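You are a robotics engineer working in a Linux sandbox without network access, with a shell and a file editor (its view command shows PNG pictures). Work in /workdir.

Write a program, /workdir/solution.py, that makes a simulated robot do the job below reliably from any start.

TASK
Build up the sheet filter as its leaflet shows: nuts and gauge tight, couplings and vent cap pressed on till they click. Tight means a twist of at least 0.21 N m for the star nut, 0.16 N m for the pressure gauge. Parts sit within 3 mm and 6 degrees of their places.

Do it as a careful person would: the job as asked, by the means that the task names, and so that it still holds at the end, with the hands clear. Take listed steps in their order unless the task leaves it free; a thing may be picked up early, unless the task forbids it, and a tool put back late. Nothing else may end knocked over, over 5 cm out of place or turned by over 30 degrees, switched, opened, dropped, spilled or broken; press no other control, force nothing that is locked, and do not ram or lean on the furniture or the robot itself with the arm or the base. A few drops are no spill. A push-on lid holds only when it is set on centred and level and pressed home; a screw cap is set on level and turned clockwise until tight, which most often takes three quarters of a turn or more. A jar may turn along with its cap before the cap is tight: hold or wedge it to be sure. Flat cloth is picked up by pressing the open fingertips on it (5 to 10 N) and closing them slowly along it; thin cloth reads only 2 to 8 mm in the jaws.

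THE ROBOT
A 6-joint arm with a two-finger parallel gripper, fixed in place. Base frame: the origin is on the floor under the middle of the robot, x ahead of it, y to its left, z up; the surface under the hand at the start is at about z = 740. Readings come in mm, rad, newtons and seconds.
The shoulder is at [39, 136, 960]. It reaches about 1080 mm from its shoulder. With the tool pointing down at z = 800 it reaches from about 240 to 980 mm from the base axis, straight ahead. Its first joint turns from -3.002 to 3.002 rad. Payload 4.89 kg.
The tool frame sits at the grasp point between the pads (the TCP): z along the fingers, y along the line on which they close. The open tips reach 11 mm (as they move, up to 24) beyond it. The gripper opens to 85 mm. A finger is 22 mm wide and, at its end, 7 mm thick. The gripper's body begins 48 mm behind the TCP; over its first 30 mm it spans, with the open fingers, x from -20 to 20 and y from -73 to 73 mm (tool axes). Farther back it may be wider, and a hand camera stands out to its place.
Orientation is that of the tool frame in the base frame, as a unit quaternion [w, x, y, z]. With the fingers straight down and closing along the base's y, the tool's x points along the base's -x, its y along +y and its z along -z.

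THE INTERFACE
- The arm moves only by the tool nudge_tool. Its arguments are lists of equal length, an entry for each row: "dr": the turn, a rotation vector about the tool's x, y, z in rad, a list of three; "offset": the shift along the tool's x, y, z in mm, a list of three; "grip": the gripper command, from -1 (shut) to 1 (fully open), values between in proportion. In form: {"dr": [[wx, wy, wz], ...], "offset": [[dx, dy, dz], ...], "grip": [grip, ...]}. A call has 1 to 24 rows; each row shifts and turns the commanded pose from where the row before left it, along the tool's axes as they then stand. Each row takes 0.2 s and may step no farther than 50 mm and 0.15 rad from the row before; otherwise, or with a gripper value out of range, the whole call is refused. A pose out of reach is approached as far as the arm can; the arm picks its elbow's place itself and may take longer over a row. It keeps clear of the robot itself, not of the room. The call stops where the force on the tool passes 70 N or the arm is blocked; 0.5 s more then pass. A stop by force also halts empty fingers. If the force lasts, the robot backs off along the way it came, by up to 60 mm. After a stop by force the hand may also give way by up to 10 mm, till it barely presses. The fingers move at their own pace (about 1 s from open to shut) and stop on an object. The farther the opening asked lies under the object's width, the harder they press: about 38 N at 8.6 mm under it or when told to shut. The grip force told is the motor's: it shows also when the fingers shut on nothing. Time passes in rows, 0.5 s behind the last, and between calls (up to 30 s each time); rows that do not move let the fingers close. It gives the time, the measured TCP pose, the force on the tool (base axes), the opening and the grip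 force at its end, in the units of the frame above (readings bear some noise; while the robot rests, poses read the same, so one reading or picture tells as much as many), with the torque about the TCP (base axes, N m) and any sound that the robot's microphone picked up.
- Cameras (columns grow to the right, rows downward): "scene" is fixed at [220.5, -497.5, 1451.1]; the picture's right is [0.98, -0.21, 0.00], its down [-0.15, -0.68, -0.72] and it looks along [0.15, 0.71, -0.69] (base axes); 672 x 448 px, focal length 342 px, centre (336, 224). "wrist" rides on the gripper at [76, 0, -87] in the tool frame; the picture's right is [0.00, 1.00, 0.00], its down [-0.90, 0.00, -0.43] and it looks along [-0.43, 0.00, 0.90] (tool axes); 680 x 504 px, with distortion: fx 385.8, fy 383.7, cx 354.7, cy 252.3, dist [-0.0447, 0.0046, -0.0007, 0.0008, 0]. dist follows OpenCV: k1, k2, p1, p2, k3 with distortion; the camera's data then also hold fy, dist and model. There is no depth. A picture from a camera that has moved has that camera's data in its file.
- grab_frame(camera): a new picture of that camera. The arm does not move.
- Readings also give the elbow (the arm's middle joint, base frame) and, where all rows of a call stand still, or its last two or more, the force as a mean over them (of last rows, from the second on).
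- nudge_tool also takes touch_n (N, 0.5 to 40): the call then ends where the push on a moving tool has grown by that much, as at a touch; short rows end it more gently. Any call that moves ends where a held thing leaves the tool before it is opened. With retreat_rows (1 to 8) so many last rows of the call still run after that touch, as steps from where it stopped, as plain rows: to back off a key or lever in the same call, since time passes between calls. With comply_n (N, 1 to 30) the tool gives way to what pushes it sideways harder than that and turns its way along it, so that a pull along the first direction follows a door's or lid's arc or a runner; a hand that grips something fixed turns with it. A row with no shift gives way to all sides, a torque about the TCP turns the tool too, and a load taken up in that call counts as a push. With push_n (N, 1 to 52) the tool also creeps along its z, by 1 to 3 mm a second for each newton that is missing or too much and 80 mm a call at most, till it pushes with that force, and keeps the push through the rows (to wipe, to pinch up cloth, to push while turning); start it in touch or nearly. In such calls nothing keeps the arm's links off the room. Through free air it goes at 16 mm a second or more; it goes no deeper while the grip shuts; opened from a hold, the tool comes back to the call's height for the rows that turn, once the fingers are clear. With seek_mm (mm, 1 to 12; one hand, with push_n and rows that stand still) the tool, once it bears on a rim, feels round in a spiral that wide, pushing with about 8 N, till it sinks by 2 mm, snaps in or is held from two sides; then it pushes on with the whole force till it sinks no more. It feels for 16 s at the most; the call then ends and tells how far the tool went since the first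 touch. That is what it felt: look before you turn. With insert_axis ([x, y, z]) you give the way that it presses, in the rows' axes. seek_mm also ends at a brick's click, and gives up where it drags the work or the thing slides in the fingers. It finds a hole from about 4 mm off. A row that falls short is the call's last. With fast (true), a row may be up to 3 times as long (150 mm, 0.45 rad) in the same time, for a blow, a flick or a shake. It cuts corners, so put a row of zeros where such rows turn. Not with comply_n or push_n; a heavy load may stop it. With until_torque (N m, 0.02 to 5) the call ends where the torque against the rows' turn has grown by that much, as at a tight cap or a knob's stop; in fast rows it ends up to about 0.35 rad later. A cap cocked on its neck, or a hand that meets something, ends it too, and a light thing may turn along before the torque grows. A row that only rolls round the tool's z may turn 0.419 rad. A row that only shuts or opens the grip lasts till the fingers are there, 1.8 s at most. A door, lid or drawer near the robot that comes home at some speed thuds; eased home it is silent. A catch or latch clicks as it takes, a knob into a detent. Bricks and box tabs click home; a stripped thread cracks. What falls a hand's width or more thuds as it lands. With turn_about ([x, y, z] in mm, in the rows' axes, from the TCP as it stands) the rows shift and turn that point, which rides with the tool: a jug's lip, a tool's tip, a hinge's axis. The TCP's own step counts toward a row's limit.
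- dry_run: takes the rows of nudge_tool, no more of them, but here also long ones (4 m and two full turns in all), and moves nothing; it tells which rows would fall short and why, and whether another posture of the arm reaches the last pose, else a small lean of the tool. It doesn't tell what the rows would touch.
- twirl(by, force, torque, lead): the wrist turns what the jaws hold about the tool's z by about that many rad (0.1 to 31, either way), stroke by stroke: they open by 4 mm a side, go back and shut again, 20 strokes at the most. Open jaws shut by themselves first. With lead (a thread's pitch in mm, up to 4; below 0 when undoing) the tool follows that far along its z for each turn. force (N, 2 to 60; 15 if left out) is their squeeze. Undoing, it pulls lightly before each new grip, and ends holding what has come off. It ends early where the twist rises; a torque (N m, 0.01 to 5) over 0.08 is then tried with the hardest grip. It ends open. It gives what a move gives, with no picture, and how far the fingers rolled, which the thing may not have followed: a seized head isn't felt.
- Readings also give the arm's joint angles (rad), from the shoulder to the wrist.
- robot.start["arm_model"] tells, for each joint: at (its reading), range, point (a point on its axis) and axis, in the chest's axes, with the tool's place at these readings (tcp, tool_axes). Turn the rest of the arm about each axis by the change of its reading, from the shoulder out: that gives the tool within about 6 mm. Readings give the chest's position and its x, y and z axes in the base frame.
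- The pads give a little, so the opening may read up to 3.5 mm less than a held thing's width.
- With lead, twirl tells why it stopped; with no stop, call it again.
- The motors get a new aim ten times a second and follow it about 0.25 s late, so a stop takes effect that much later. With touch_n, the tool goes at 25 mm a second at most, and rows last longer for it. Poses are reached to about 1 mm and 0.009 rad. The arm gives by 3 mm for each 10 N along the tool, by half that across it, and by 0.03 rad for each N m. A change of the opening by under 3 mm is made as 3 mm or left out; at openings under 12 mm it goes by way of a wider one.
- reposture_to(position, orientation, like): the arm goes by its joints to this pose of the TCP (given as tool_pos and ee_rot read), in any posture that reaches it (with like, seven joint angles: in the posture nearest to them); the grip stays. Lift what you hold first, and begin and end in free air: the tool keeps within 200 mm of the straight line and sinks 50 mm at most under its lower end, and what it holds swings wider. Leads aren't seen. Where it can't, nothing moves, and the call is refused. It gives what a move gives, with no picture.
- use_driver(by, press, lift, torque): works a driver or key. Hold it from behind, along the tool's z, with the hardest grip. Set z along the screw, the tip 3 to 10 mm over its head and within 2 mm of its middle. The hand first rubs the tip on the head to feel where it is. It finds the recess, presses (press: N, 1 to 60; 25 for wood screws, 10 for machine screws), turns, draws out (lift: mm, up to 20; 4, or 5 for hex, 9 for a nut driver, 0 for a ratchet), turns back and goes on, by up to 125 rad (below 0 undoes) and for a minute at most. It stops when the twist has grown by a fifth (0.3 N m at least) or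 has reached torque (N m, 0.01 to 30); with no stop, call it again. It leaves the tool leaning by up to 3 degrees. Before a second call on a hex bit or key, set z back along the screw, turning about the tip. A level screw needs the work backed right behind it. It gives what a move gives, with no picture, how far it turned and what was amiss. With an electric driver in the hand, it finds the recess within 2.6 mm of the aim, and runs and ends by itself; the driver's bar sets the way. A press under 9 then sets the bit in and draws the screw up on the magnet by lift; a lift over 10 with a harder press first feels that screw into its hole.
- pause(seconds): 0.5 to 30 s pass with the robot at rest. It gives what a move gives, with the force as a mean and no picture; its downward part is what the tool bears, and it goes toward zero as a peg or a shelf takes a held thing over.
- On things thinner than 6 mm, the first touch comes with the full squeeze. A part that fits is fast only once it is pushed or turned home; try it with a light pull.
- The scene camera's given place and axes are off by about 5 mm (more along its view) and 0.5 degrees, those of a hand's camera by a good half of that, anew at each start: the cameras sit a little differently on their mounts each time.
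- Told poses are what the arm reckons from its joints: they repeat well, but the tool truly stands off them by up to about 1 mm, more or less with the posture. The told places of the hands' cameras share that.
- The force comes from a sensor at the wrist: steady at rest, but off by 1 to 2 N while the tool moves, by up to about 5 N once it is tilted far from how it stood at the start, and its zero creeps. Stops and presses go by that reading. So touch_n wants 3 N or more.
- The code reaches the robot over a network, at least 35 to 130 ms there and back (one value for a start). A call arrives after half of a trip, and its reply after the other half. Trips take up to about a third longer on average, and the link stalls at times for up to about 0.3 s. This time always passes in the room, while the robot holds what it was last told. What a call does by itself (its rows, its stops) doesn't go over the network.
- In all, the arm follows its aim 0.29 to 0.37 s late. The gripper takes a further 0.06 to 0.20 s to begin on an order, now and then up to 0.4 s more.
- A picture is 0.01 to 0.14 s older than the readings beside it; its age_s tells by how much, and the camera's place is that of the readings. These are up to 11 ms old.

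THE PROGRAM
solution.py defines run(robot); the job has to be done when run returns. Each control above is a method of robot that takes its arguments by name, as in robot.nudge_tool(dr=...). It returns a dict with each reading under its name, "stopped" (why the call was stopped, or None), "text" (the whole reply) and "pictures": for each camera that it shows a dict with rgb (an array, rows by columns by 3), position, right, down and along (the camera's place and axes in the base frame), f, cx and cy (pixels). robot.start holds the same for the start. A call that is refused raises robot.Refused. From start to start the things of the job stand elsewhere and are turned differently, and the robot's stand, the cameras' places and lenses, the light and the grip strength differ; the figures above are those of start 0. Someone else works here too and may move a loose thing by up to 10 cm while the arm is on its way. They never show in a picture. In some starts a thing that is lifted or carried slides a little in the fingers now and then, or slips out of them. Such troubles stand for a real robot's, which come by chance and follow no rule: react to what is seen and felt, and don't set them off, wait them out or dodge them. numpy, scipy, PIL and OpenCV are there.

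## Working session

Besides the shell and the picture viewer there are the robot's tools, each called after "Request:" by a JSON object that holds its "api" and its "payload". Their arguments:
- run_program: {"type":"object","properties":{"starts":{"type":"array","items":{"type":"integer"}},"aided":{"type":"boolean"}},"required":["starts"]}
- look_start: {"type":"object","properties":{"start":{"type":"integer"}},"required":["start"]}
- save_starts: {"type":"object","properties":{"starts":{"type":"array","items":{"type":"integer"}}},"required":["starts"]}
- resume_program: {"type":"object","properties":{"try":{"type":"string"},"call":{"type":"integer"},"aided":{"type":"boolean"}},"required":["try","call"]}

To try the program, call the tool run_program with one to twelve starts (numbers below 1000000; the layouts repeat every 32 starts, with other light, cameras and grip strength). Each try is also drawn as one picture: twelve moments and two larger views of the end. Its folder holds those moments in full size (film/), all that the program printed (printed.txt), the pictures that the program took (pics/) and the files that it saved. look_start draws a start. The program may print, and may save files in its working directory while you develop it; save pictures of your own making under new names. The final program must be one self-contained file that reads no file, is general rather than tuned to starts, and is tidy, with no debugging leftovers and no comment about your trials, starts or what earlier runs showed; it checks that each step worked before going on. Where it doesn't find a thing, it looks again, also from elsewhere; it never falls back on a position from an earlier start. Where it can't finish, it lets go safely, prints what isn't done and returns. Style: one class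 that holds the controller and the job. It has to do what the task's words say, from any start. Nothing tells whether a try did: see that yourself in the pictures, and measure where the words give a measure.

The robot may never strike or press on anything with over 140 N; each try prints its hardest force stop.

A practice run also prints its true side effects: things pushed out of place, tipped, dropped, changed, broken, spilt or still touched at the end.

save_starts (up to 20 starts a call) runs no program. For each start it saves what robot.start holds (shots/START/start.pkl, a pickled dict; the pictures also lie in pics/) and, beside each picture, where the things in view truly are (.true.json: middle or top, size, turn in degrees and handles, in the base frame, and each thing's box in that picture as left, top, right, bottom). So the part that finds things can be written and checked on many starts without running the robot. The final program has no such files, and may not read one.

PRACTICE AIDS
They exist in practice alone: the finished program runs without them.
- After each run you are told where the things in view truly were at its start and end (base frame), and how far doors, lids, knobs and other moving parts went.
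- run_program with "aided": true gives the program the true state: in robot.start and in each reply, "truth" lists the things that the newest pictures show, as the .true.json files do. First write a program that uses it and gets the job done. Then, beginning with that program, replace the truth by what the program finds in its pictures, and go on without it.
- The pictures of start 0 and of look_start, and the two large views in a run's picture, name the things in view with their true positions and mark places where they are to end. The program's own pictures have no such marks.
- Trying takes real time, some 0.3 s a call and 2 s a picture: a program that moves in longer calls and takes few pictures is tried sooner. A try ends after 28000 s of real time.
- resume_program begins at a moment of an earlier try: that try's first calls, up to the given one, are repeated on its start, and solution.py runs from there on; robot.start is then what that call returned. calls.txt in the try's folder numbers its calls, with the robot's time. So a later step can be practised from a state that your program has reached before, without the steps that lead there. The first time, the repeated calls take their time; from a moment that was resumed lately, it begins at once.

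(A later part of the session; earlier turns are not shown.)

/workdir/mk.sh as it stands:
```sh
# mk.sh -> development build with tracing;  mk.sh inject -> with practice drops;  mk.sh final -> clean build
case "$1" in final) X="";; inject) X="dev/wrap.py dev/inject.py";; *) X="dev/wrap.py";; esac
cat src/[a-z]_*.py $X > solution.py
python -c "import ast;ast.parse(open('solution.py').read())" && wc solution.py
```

```bash
cd /workdir; sh mk.sh final; awk 'length>120{print FILENAME": "FNR": "length}' solution.py; python -m pyflakes solution.py 2>/dev/null; cp -r src src_bak_045; cp solution.py old/solution_045.py; diff old/solution_044.py solution.py
```

```text
 1474 10310 80483 solution.py
170c170
< CELL, ZONE_CORNER, ZONE_CELLS = 2.0, np.array([-620.0, -420.0, 0.0]), (600, 400)
---
> CELL, ZONE_CORNER, ZONE_CELLS, STRANGER_HEIGHT = 2.0, np.array([-620.0, -420.0, 0.0]), (600, 400), 75.0
174c174
<     """How much each pixel looks red, blue, yellow, white, black and dark, in 64ths, against the table's wood."""
---
>     """How much each pixel looks red, blue, yellow, white, black, dark and at all unlike the table's wood, in 64ths."""
184c184,185
<              "black": np.maximum(grey * ramp(-light, -0.1, 0.2), ramp(-light, 0.8, 1.2)), "dark": 5.7 - log.max(-1)}
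---
>              "black": np.maximum(grey * ramp(-light, -0.1, 0.2), ramp(-light, 0.8, 1.2)), "dark": 5.7 - log.max(-1),
>              "odd": np.maximum(ramp(np.hypot(warm, gold), 0.07, 0.13), ramp(-light, 0.5, 0.8))}
367a369,381
> def find_strangers(views, frame, zone, boxes):
>     """Blocks over the things that stand in a zone of the frame or just beside it, other than the given blocks."""
>     odd, weight = mosaic(views, "odd", frame, 40)
>     cells = ZONE_CORNER[:2] + CELL * np.dstack(np.meshgrid(*map(np.arange, ZONE_CELLS)))
>     solid = (odd > 0.8) & (weight > 0.5) & np.all((cells > zone[0, :2] - [90, 0]) & (cells < zone[1, :2] + [90, 0]), -1)
>     places = frame.place + cells[solid] @ frame.axes[:, :2].T
>     solid[solid] = np.min([gap_to(places, block) for block in boxes], 0) > 18
>     solid = cv2.morphologyEx(np.uint8(solid), cv2.MORPH_OPEN, np.ones((11, 11)))
>     corners, sizes = np.hsplit(CELL * cv2.connectedComponentsWithStats(solid)[2][1:, :4], 2)
>     return [box(frame, *(ZONE_CORNER[:2] + corner + size / 2), *(size + 12), STRANGER_HEIGHT)
>             for corner, size in zip(corners, sizes)]
> 
> 
728c742
<         self.loose, self.fitted, self.rails = [], [], []
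---
>         self.loose, self.fitted, self.rails, self.strangers = [], [], [], []
844c858
<         """Blocks for whatever stands to the left and right of the job's own things, or lies unseen among them."""
---
>         """Blocks for other people's things: those seen, and any beside the job's own or lying unseen among them."""
847c861,862
<         sides = [box(self.base, edge + side * 540, 0, 1000, 2000, 75) for edge, side in zip(self.zone[:, 0], (-1, 1))]
---
>         sides = [box(self.base, edge + side * 540, 0, 1000, 2000, STRANGER_HEIGHT)
>                  for edge, side in zip(self.zone[:, 0], (-1, 1))]
849c864
<         return sides + [box(self.base, 0, 0, 2000, 2000, litter)] * (litter > 0)
---
>         return self.strangers + sides + [box(self.base, 0, 0, 2000, 2000, litter)] * (litter > 0)
907c922
<         boxes = self.obstacles()
---
>         boxes = self.obstacles() + self.strangers
993,994c1008,1009
<         """Maps the leaflet and every part that is still to be fitted."""
<         self.leaflet, self.loose = find_leaflet(views, self.base), []
---
>         """Maps the leaflet, every part that is still to be fitted, and what else stands near them."""
>         self.leaflet, self.loose, self.strangers = find_leaflet(views, self.base), [], []
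1001a1017
>         self.strangers = find_strangers(views, self.base, self.zone, self.obstacles())
1088c1104
<                            for blocks, margin in ((boxes, 4), (boxes, 8), (self.fence(), 8)))
---
>                            for blocks, margin in ((boxes, 4), (boxes, 8), (self.strangers, 2), (self.fence(), 8)))
1101c1117
<         shape, boxes = SHAPES[held.kind], self.obstacles(without)
---
>         shape, boxes = SHAPES[held.kind], self.obstacles(without) + self.strangers
1209c1225
<         boxes, points = self.obstacles(part), points_of(part)
---
>         boxes, points = self.obstacles(part) + self.strangers, points_of(part)
```

Request:
{"api": "run_program", "payload": {"starts": [218,219,220,221,222,223,237,240,247]}}

```text
start 218: the program ran to its end; ended at 1440 s after 545 calls; force stops 0; side effects: none; picture: runs/045_start218/film.png
truly, at the start (base frame, mm): filter sheet middle [481.0, 401.0, 754.0], turned -44.0 degrees; filter plate middle [549.0, 196.0, 746.0], turned 128.0 degrees; filter sheet middle [538.0, 460.0, 754.0], turned -44.0 degrees; filter plate middle [801.0, 423.0, 746.0], turned 138.0 degrees; filter sheet middle [595.0, 519.0, 754.0], turned -44.0 degrees; filter plate middle [890.0, 226.0, 746.0], turned -47.0 degrees; filter sheet middle [652.0, 578.0, 754.0], turned -44.0 degrees; pressure cover middle [1052.0, 301.0, 752.0], turned 139.0 degrees; thrust collar middle [685.0, 170.0, 744.0], turned -22.0 degrees; thrust collar middle [870.0, 139.0, 744.0], turned 118.0 degrees; star nut middle [713.0, 68.0, 750.0], turned -157.0 degrees; star nut middle [988.0, 178.0, 750.0], turned 157.0 degrees; pressure gauge middle [569.0, 706.0, 755.0], turned 34.0 degrees; hose coupling middle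 [388.0, 398.0, 750.0], turned -7.0 degrees; hose coupling middle [340.0, 483.0, 750.0], turned -5.0 degrees; vent cap middle [443.0, 574.0, 749.0], turned -113.0 degrees
truly, at the end (base frame, mm): filter sheet middle [704.0, 350.0, 812.0], turned -45.0 degrees; filter plate middle [703.0, 351.0, 788.0], turned 135.0 degrees; filter sheet middle [703.0, 351.0, 780.0], turned -45.0 degrees; filter plate middle [703.0, 350.0, 804.0], turned 135.0 degrees; filter sheet middle [704.0, 351.0, 796.0], turned -45.0 degrees; filter plate middle [704.0, 351.0, 820.0], turned 135.0 degrees; filter sheet middle [704.0, 350.0, 828.0], turned -45.0 degrees; pressure cover middle [704.0, 350.0, 842.0], turned 135.0 degrees; thrust collar middle [741.0, 314.0, 848.0], turned -68.0 degrees; thrust collar middle [667.0, 386.0, 848.0], turned 67.0 degrees; star nut middle [740.0, 313.0, 863.0], turned 153.0 degrees; star nut middle [667.0, 387.0, 863.0], turned 135.0 degrees; pressure gauge middle [651.0, 298.0, 785.0], turned 43.0 degrees; hose coupling middle [608.0, 340.0, 792.0], turned -159.0 degrees; hose coupling middle [693.0, 255.0, 792.0], turned -170.0 degrees; vent cap middle [704.0, 350.0, 853.0], turned 152.0 degrees
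blue plate: the blue plate slipped out of the fingers
The filter is built up.

start 219: the program ran to its end; ended at 1448 s after 537 calls; force stops 0; side effects: none; picture: runs/045_start219/film.png
truly, at the start (base frame, mm): filter sheet middle [430.0, 386.0, 754.0], turned -54.0 degrees; filter plate middle [520.0, 133.0, 746.0], turned -79.0 degrees; filter sheet middle [496.0, 434.0, 754.0], turned -54.0 degrees; filter plate middle [781.0, 345.0, 746.0], turned 163.0 degrees; filter sheet middle [563.0, 482.0, 754.0], turned -54.0 degrees; filter plate middle [657.0, 33.0, 746.0], turned -19.0 degrees; filter sheet middle [629.0, 530.0, 754.0], turned -54.0 degrees; pressure cover middle [891.0, 173.0, 752.0], turned 34.0 degrees; thrust collar middle [1044.0, 88.0, 744.0], turned -154.0 degrees; thrust collar middle [1056.0, 162.0, 744.0], turned 71.0 degrees; star nut middle [986.0, 150.0, 750.0], turned 123.0 degrees; star nut middle [903.0, 70.0, 750.0], turned 175.0 degrees; pressure gauge middle [351.0, 520.0, 755.0], turned -130.0 degrees; hose coupling middle [469.0, 615.0, 750.0], turned -113.0 degrees; hose coupling middle [379.0, 234.0, 750.0], turned -48.0 degrees; vent cap middle [620.0, 734.0, 749.0], turned -164.0 degrees
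truly, at the end (base frame, mm): filter sheet middle [668.0, 316.0, 828.0], turned -45.0 degrees; filter plate middle [668.0, 316.0, 788.0], turned -45.0 degrees; filter sheet middle [668.0, 315.0, 780.0], turned -45.0 degrees; filter plate middle [668.0, 315.0, 804.0], turned 135.0 degrees; filter sheet middle [668.0, 315.0, 796.0], turned -46.0 degrees; filter plate middle [668.0, 315.0, 820.0], turned -45.0 degrees; filter sheet middle [668.0, 315.0, 812.0], turned -45.0 degrees; pressure cover middle [668.0, 315.0, 842.0], turned -45.0 degrees; thrust collar middle [631.0, 351.0, 848.0], turned 171.0 degrees; thrust collar middle [705.0, 279.0, 848.0], turned 22.0 degrees; star nut middle [631.0, 352.0, 863.0], turned 98.0 degrees; star nut middle [705.0, 278.0, 863.0], turned 165.0 degrees; pressure gauge middle [616.0, 263.0, 785.0], turned -167.0 degrees; hose coupling middle [574.0, 305.0, 792.0], turned 110.0 degrees; hose coupling middle [658.0, 220.0, 792.0], turned -171.0 degrees; vent cap middle [668.0, 315.0, 853.0], turned 99.0 degrees
The filter is built up.

start 220: the program ran to its end; ended at 1401 s after 507 calls; force stops 0; side effects: none; picture: runs/045_start220/film.png
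truly, at the start (base frame, mm): filter sheet middle [443.0, 357.0, 754.0], turned -45.0 degrees; filter plate middle [673.0, 41.0, 746.0], turned 32.0 degrees; filter sheet middle [501.0, 415.0, 754.0], turned -45.0 degrees; filter plate middle [781.0, 165.0, 746.0], turned -41.0 degrees; filter sheet middle [559.0, 473.0, 754.0], turned -45.0 degrees; filter plate middle [905.0, 205.0, 746.0], turned -137.0 degrees; filter sheet middle [617.0, 531.0, 754.0], turned -45.0 degrees; pressure cover middle [1053.0, 151.0, 752.0], turned -68.0 degrees; thrust collar middle [772.0, 356.0, 744.0], turned 51.0 degrees; thrust collar middle [854.0, 273.0, 744.0], turned -147.0 degrees; star nut middle [840.0, -42.0, 750.0], turned 137.0 degrees; star nut middle [798.0, 47.0, 750.0], turned 123.0 degrees; pressure gauge middle [317.0, 459.0, 755.0], turned 52.0 degrees; hose coupling middle [524.0, 582.0, 750.0], turned -149.0 degrees; hose coupling middle [408.0, 533.0, 750.0], turned 129.0 degrees; vent cap middle [748.0, 406.0, 749.0], turned 87.0 degrees
truly, at the end (base frame, mm): filter sheet middle [668.0, 316.0, 796.0], turned -45.0 degrees; filter plate middle [668.0, 315.0, 788.0], turned -45.0 degrees; filter sheet middle [668.0, 315.0, 828.0], turned -45.0 degrees; filter plate middle [669.0, 315.0, 804.0], turned -45.0 degrees; filter sheet middle [668.0, 315.0, 812.0], turned -45.0 degrees; filter plate middle [668.0, 314.0, 820.0], turned 135.0 degrees; filter sheet middle [668.0, 315.0, 780.0], turned -45.0 degrees; pressure cover middle [669.0, 315.0, 842.0], turned 135.0 degrees; thrust collar middle [705.0, 277.0, 848.0], turned -22.0 degrees; thrust collar middle [631.0, 351.0, 848.0], turned 159.0 degrees; star nut middle [631.0, 351.0, 863.0], turned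 161.0 degrees; star nut middle [705.0, 278.0, 863.0], turned 103.0 degrees; pressure gauge middle [616.0, 262.0, 785.0], turned 15.0 degrees; hose coupling middle [574.0, 305.0, 792.0], turned -15.0 degrees; hose coupling middle [658.0, 220.0, 792.0], turned -69.0 degrees; vent cap middle [669.0, 315.0, 853.0], turned 21.0 degrees
The filter is built up.

start 221: the program ran to its end; ended at 1659 s after 608 calls; force stops 0; side effects: none; picture: runs/045_start221/film.png
truly, at the start (base frame, mm): filter sheet middle [477.0, -760.0, 754.0], turned 45.0 degrees; filter plate middle [768.0, -664.0, 746.0], turned 171.0 degrees; filter sheet middle [419.0, -702.0, 754.0], turned 45.0 degrees; filter plate middle [798.0, -481.0, 746.0], turned 55.0 degrees; filter sheet middle [361.0, -644.0, 754.0], turned 45.0 degrees; filter plate middle [684.0, -437.0, 746.0], turned 10.0 degrees; filter sheet middle [303.0, -586.0, 754.0], turned 45.0 degrees; pressure cover middle [589.0, -296.0, 752.0], turned 44.0 degrees; thrust collar middle [742.0, -186.0, 744.0], turned 30.0 degrees; thrust collar middle [560.0, -136.0, 744.0], turned -124.0 degrees; star nut middle [475.0, -421.0, 750.0], turned -49.0 degrees; star nut middle [688.0, -297.0, 750.0], turned -121.0 degrees; pressure gauge middle [159.0, -718.0, 755.0], turned 92.0 degrees; hose coupling middle [218.0, -657.0, 750.0], turned -142.0 degrees; hose coupling middle [606.0, -850.0, 750.0], turned 145.0 degrees; vent cap middle [265.0, -785.0, 749.0], turned 170.0 degrees
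truly, at the end (base frame, mm): filter sheet middle [534.0, -534.0, 828.0], turned 45.0 degrees; filter plate middle [534.0, -534.0, 804.0], turned 45.0 degrees; filter plate middle [534.0, -534.0, 820.0], turned -135.0 degrees; pressure cover middle [535.0, -534.0, 842.0], turned -136.0 degrees; thrust collar middle [570.0, -497.0, 848.0], turned -116.0 degrees; star nut middle [571.0, -497.0, 863.0], turned -104.0 degrees; star nut middle [497.0, -571.0, 863.0], turned -174.0 degrees; pressure gauge middle [586.0, -586.0, 785.0], turned 146.0 degrees; hose coupling middle [544.0, -629.0, 792.0], turned 61.0 degrees; hose coupling middle [629.0, -545.0, 793.0], turned 20.0 degrees; vent cap middle [535.0, -534.0, 853.0], turned 114.0 degrees; sheet rest middle [390.0, -673.0, 746.0], turned 45.0 degrees; filter leaflet middle [288.0, -383.0, 873.0], turned 45.0 degrees
red plate: the red plate slipped out of the fingers
blue plate: the blue plate slipped out of the fingers
blue coupling: the blue coupling is out of the hand's reach
blue coupling: the blue coupling is out of the hand's reach
blue coupling: the blue coupling is out of the hand's reach
The filter is built up.

start 222: the program ran to its end; ended at 1443 s after 498 calls; force stops 0; side effects: none; picture: runs/045_start222/film.png
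truly, at the start (base frame, mm): filter sheet middle [406.0, 336.0, 754.0], turned -45.0 degrees; filter plate middle [684.0, -79.0, 746.0], turned -74.0 degrees; filter sheet middle [464.0, 394.0, 754.0], turned -45.0 degrees; filter plate middle [435.0, 182.0, 746.0], turned -145.0 degrees; filter sheet middle [522.0, 452.0, 754.0], turned -45.0 degrees; filter plate middle [536.0, 53.0, 746.0], turned -70.0 degrees; filter sheet middle [580.0, 510.0, 754.0], turned -45.0 degrees; pressure cover middle [717.0, 90.0, 752.0], turned 146.0 degrees; thrust collar middle [763.0, 242.0, 744.0], turned 13.0 degrees; thrust collar middle [844.0, 77.0, 744.0], turned 157.0 degrees; star nut middle [804.0, -13.0, 750.0], turned 113.0 degrees; star nut middle [704.0, 345.0, 750.0], turned -71.0 degrees; pressure gauge middle [361.0, 605.0, 755.0], turned -94.0 degrees
truly, at the end (base frame, mm): filter sheet middle [633.0, 279.0, 796.0], turned -45.0 degrees; filter plate middle [633.0, 280.0, 820.0], turned -45.0 degrees; filter sheet middle [633.0, 280.0, 780.0], turned -45.0 degrees; filter plate middle [633.0, 280.0, 804.0], turned 135.0 degrees; filter sheet middle [634.0, 279.0, 812.0], turned -45.0 degrees; filter plate middle [633.0, 280.0, 788.0], turned -45.0 degrees; filter sheet middle [634.0, 279.0, 828.0], turned -45.0 degrees; pressure cover middle [633.0, 280.0, 842.0], turned 135.0 degrees; thrust collar middle [596.0, 316.0, 848.0], turned -69.0 degrees; thrust collar middle [669.0, 243.0, 848.0], turned 113.0 degrees; star nut middle [596.0, 316.0, 863.0], turned 100.0 degrees; star nut middle [670.0, 243.0, 863.0], turned -91.0 degrees; pressure gauge middle [580.0, 227.0, 785.0], turned -118.0 degrees; hose coupling middle [538.0, 270.0, 792.0],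 turned 154.0 degrees; hose coupling middle [623.0, 185.0, 792.0], turned 165.0 degrees; vent cap middle [633.0, 280.0, 853.0], turned -61.0 degrees
The filter is built up.

start 223: the program ran to its end; ended at 1423 s after 545 calls; force stops 0; side effects: none; picture: runs/045_start223/film.png
truly, at the start (base frame, mm): filter sheet middle [400.0, 390.0, 754.0], turned -39.0 degrees; filter plate middle [546.0, 48.0, 746.0], turned -76.0 degrees; filter sheet middle [451.0, 454.0, 754.0], turned -39.0 degrees; filter plate middle [754.0, 124.0, 746.0], turned -34.0 degrees; filter sheet middle [502.0, 518.0, 754.0], turned -39.0 degrees; filter plate middle [712.0, 414.0, 746.0], turned 144.0 degrees; filter sheet middle [553.0, 582.0, 754.0], turned -39.0 degrees; pressure cover middle [849.0, 243.0, 752.0], turned -119.0 degrees; thrust collar middle [543.0, 205.0, 744.0], turned 78.0 degrees; thrust collar middle [796.0, 361.0, 744.0], turned -134.0 degrees; star nut middle [1010.0, 143.0, 750.0], turned 130.0 degrees; star nut middle [984.0, 271.0, 750.0], turned -79.0 degrees; pressure gauge middle [281.0, 341.0, 755.0], turned -35.0 degrees; hose coupling middle [334.0, 466.0, 750.0], turned -136.0 degrees; hose coupling middle [285.0, 594.0, 750.0], turned 178.0 degrees; vent cap middle [343.0, 532.0, 749.0], turned -138.0 degrees
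truly, at the end (base frame, mm): filter sheet middle [633.0, 350.0, 780.0], turned -45.0 degrees; filter plate middle [633.0, 350.0, 820.0], turned -45.0 degrees; filter sheet middle [633.0, 351.0, 812.0], turned -45.0 degrees; filter plate middle [633.0, 351.0, 804.0], turned -45.0 degrees; filter sheet middle [633.0, 351.0, 828.0], turned -45.0 degrees; filter plate middle [632.0, 350.0, 788.0], turned 135.0 degrees; filter sheet middle [633.0, 351.0, 796.0], turned -45.0 degrees; pressure cover middle [633.0, 351.0, 842.0], turned 135.0 degrees; thrust collar middle [669.0, 314.0, 848.0], turned 22.0 degrees; thrust collar middle [596.0, 388.0, 848.0], turned 158.0 degrees; star nut middle [596.0, 387.0, 863.0], turned 111.0 degrees; star nut middle [670.0, 314.0, 863.0], turned -66.0 degrees; pressure gauge middle [580.0, 298.0, 785.0], turned -22.0 degrees; hose coupling middle [538.0, 340.0, 792.0], turned 55.0 degrees; hose coupling middle [623.0, 255.0, 792.0], turned -60.0 degrees; vent cap middle [633.0, 351.0, 853.0], turned 126.0 degrees
The filter is built up.

start 237: the program ran to its end; ended at 1413 s after 511 calls; force stops 0; side effects: none; picture: runs/045_start237/film.png
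truly, at the start (base frame, mm): filter sheet middle [228.0, 469.0, 754.0], turned -59.0 degrees; filter plate middle [465.0, 178.0, 746.0], turned 121.0 degrees; filter sheet middle [299.0, 512.0, 754.0], turned -59.0 degrees; filter plate middle [974.0, 309.0, 746.0], turned 59.0 degrees; filter sheet middle [369.0, 554.0, 754.0], turned -59.0 degrees; filter plate middle [552.0, 56.0, 746.0], turned -136.0 degrees; filter sheet middle [439.0, 597.0, 754.0], turned -59.0 degrees; pressure cover middle [820.0, 294.0, 752.0], turned -137.0 degrees; thrust collar middle [554.0, 195.0, 744.0], turned 10.0 degrees; thrust collar middle [662.0, 127.0, 744.0], turned 65.0 degrees; star nut middle [656.0, 294.0, 750.0], turned -107.0 degrees; star nut middle [746.0, 338.0, 750.0], turned -131.0 degrees; pressure gauge middle [116.0, 609.0, 755.0], turned -161.0 degrees; hose coupling middle [612.0, 558.0, 750.0], turned 78.0 degrees
truly, at the end (base frame, mm): filter sheet middle [563.0, 420.0, 828.0], turned 135.0 degrees; filter plate middle [562.0, 421.0, 820.0], turned 135.0 degrees; filter sheet middle [562.0, 421.0, 780.0], turned 135.0 degrees; filter plate middle [563.0, 421.0, 804.0], turned -45.0 degrees; filter sheet middle [562.0, 421.0, 812.0], turned 135.0 degrees; filter plate middle [563.0, 422.0, 788.0], turned 135.0 degrees; filter sheet middle [563.0, 421.0, 796.0], turned 135.0 degrees; pressure cover middle [562.0, 421.0, 842.0], turned 135.0 degrees; thrust collar middle [525.0, 457.0, 848.0], turned -45.0 degrees; thrust collar middle [599.0, 385.0, 848.0], turned 22.0 degrees; star nut middle [525.0, 457.0, 863.0], turned -128.0 degrees; star nut middle [599.0, 384.0, 863.0], turned -130.0 degrees; pressure gauge middle [510.0, 368.0, 785.0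], turned 164.0 degrees; hose coupling middle [467.0, 411.0, 792.0], turned -30.0 degrees; hose coupling middle [552.0, 326.0, 792.0], turned -28.0 degrees; vent cap middle [562.0, 421.0, 853.0], turned 177.0 degrees
The filter is built up.

start 240: the program ran to its end; ended at 1502 s after 553 calls; force stops 0; side effects: none; picture: runs/045_start240/film.png
truly, at the start (base frame, mm): filter sheet middle [323.0, 359.0, 754.0], turned -37.0 degrees; filter plate middle [757.0, 212.0, 746.0], turned -53.0 degrees; filter sheet middle [372.0, 425.0, 754.0], turned -37.0 degrees; filter plate middle [685.0, 79.0, 746.0], turned -37.0 degrees; filter sheet middle [421.0, 491.0, 754.0], turned -37.0 degrees; filter plate middle [967.0, 143.0, 746.0], turned 34.0 degrees; filter sheet middle [470.0, 557.0, 754.0], turned -37.0 degrees; pressure cover middle [833.0, 278.0, 752.0], turned -47.0 degrees; thrust collar middle [476.0, 85.0, 744.0], turned 172.0 degrees; thrust collar middle [584.0, 140.0, 744.0], turned 156.0 degrees; star nut middle [719.0, 332.0, 750.0], turned 87.0 degrees; star nut middle [871.0, 163.0, 750.0], turned -12.0 degrees; pressure gauge middle [583.0, 445.0, 755.0], turned -118.0 degrees; hose coupling middle [221.0, 485.0, 750.0], turned -156.0 degrees; hose coupling middle [502.0, 687.0, 750.0], turned 87.0 degrees; vent cap middle [667.0, 353.0, 749.0], turned -7.0 degrees
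truly, at the end (base frame, mm): filter sheet middle [598.0, 316.0, 812.0], turned -45.0 degrees; filter plate middle [598.0, 315.0, 820.0], turned -45.0 degrees; filter sheet middle [598.0, 315.0, 780.0], turned -45.0 degrees; filter plate middle [598.0, 315.0, 804.0], turned -45.0 degrees; filter sheet middle [598.0, 314.0, 796.0], turned -45.0 degrees; filter plate middle [597.0, 315.0, 788.0], turned -45.0 degrees; filter sheet middle [598.0, 315.0, 828.0], turned -45.0 degrees; pressure cover middle [598.0, 314.0, 842.0], turned -45.0 degrees; thrust collar middle [634.0, 279.0, 848.0], turned 136.0 degrees; thrust collar middle [560.0, 351.0, 848.0], turned 112.0 degrees; star nut middle [634.0, 278.0, 863.0], turned 116.0 degrees; star nut middle [561.0, 351.0, 863.0], turned -11.0 degrees; pressure gauge middle [545.0, 262.0, 785.0], turned -94.0 degrees; hose coupling middle [503.0, 305.0, 792.0], turned -44.0 degrees; hose coupling middle [588.0, 220.0, 792.0], turned -130.0 degrees; vent cap middle [598.0, 314.0, 853.0], turned 165.0 degrees
vent cap: the vent cap slipped out of the fingers
red coupling: the red coupling did not go over its post
The filter is built up.

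start 247: the program ran to its end; ended at 1410 s after 516 calls; force stops 0; side effects: none; picture: runs/045_start247/film.png
truly, at the start (base frame, mm): filter sheet middle [336.0, 374.0, 754.0], turned -52.0 degrees; filter plate middle [780.0, 191.0, 746.0], turned 42.0 degrees; filter sheet middle [401.0, 424.0, 754.0], turned -52.0 degrees; filter plate middle [450.0, 238.0, 746.0], turned -31.0 degrees; filter sheet middle [465.0, 475.0, 754.0], turned -52.0 degrees; filter plate middle [1042.0, 190.0, 746.0], turned 57.0 degrees; filter sheet middle [530.0, 525.0, 754.0], turned -52.0 degrees; pressure cover middle [692.0, 423.0, 752.0], turned -50.0 degrees; thrust collar middle [780.0, 272.0, 744.0], turned -114.0 degrees; thrust collar middle [644.0, -5.0, 744.0], turned 166.0 degrees; star nut middle [868.0, 172.0, 750.0], turned -145.0 degrees; star nut middle [920.0, 121.0, 750.0], turned 174.0 degrees; pressure gauge middle [425.0, 621.0, 755.0], turned -20.0 degrees; hose coupling middle [319.0, 497.0, 750.0], turned -114.0 degrees; hose coupling middle [338.0, 717.0, 750.0], turned -117.0 degrees; vent cap middle [640.0, 503.0, 749.0], turned -31.0 degrees
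truly, at the end (base frame, mm): filter sheet middle [633.0, 350.0, 796.0], turned -45.0 degrees; filter plate middle [632.0, 350.0, 788.0], turned -45.0 degrees; filter sheet middle [633.0, 350.0, 780.0], turned -45.0 degrees; filter plate middle [633.0, 351.0, 804.0], turned -45.0 degrees; filter sheet middle [633.0, 349.0, 812.0], turned -45.0 degrees; filter plate middle [633.0, 350.0, 820.0], turned -45.0 degrees; filter sheet middle [633.0, 351.0, 827.0], turned -45.0 degrees; pressure cover middle [633.0, 350.0, 842.0], turned -45.0 degrees; thrust collar middle [670.0, 313.0, 848.0], turned -157.0 degrees; thrust collar middle [595.0, 387.0, 848.0], turned 131.0 degrees; star nut middle [670.0, 313.0, 862.0], turned 100.0 degrees; star nut middle [596.0, 387.0, 862.0], turned 85.0 degrees; pressure gauge middle [581.0, 298.0, 785.0], turned -14.0 degrees; hose coupling middle [538.0, 340.0, 792.0], turned 101.0 degrees; hose coupling middle [623.0, 255.0, 792.0], turned -1.0 degrees; vent cap middle [633.0, 350.0, 853.0], turned -109.0 degrees
The filter is built up.
```

View /workdir/runs/045_start221/film.png

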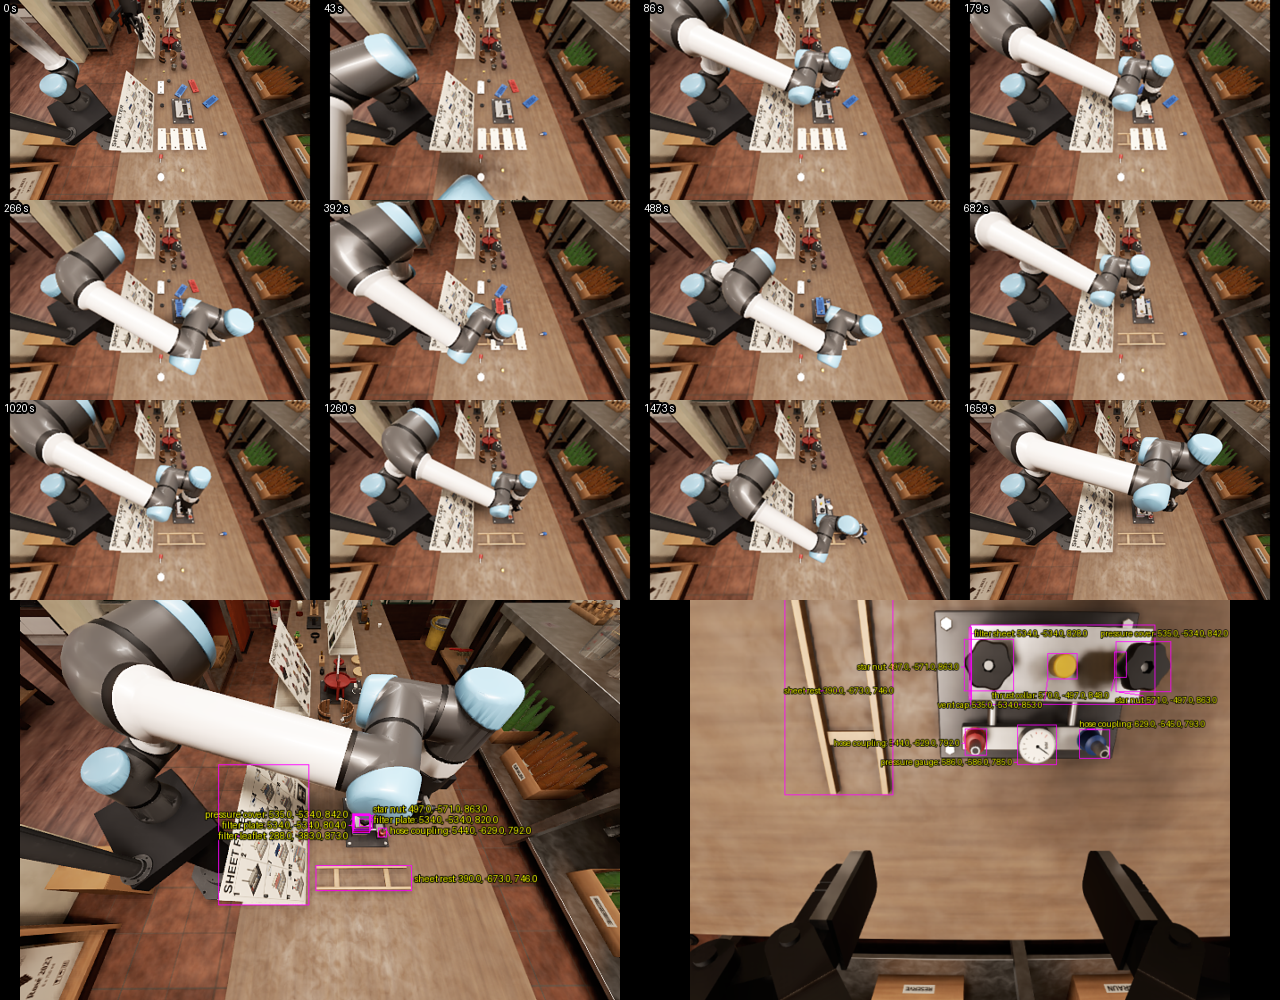

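View /workdir/runs/045_start247/film.png

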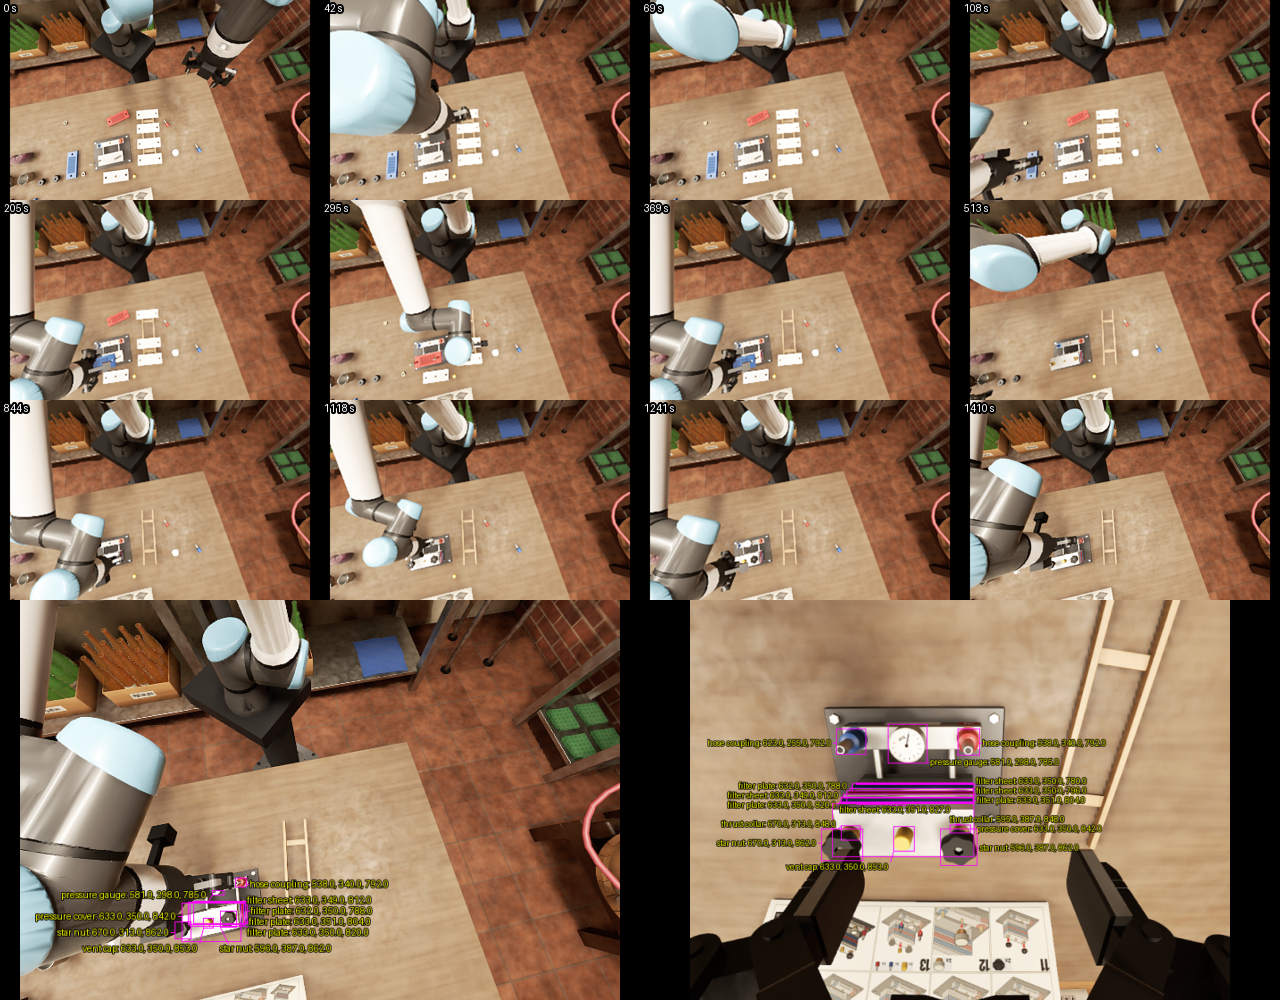

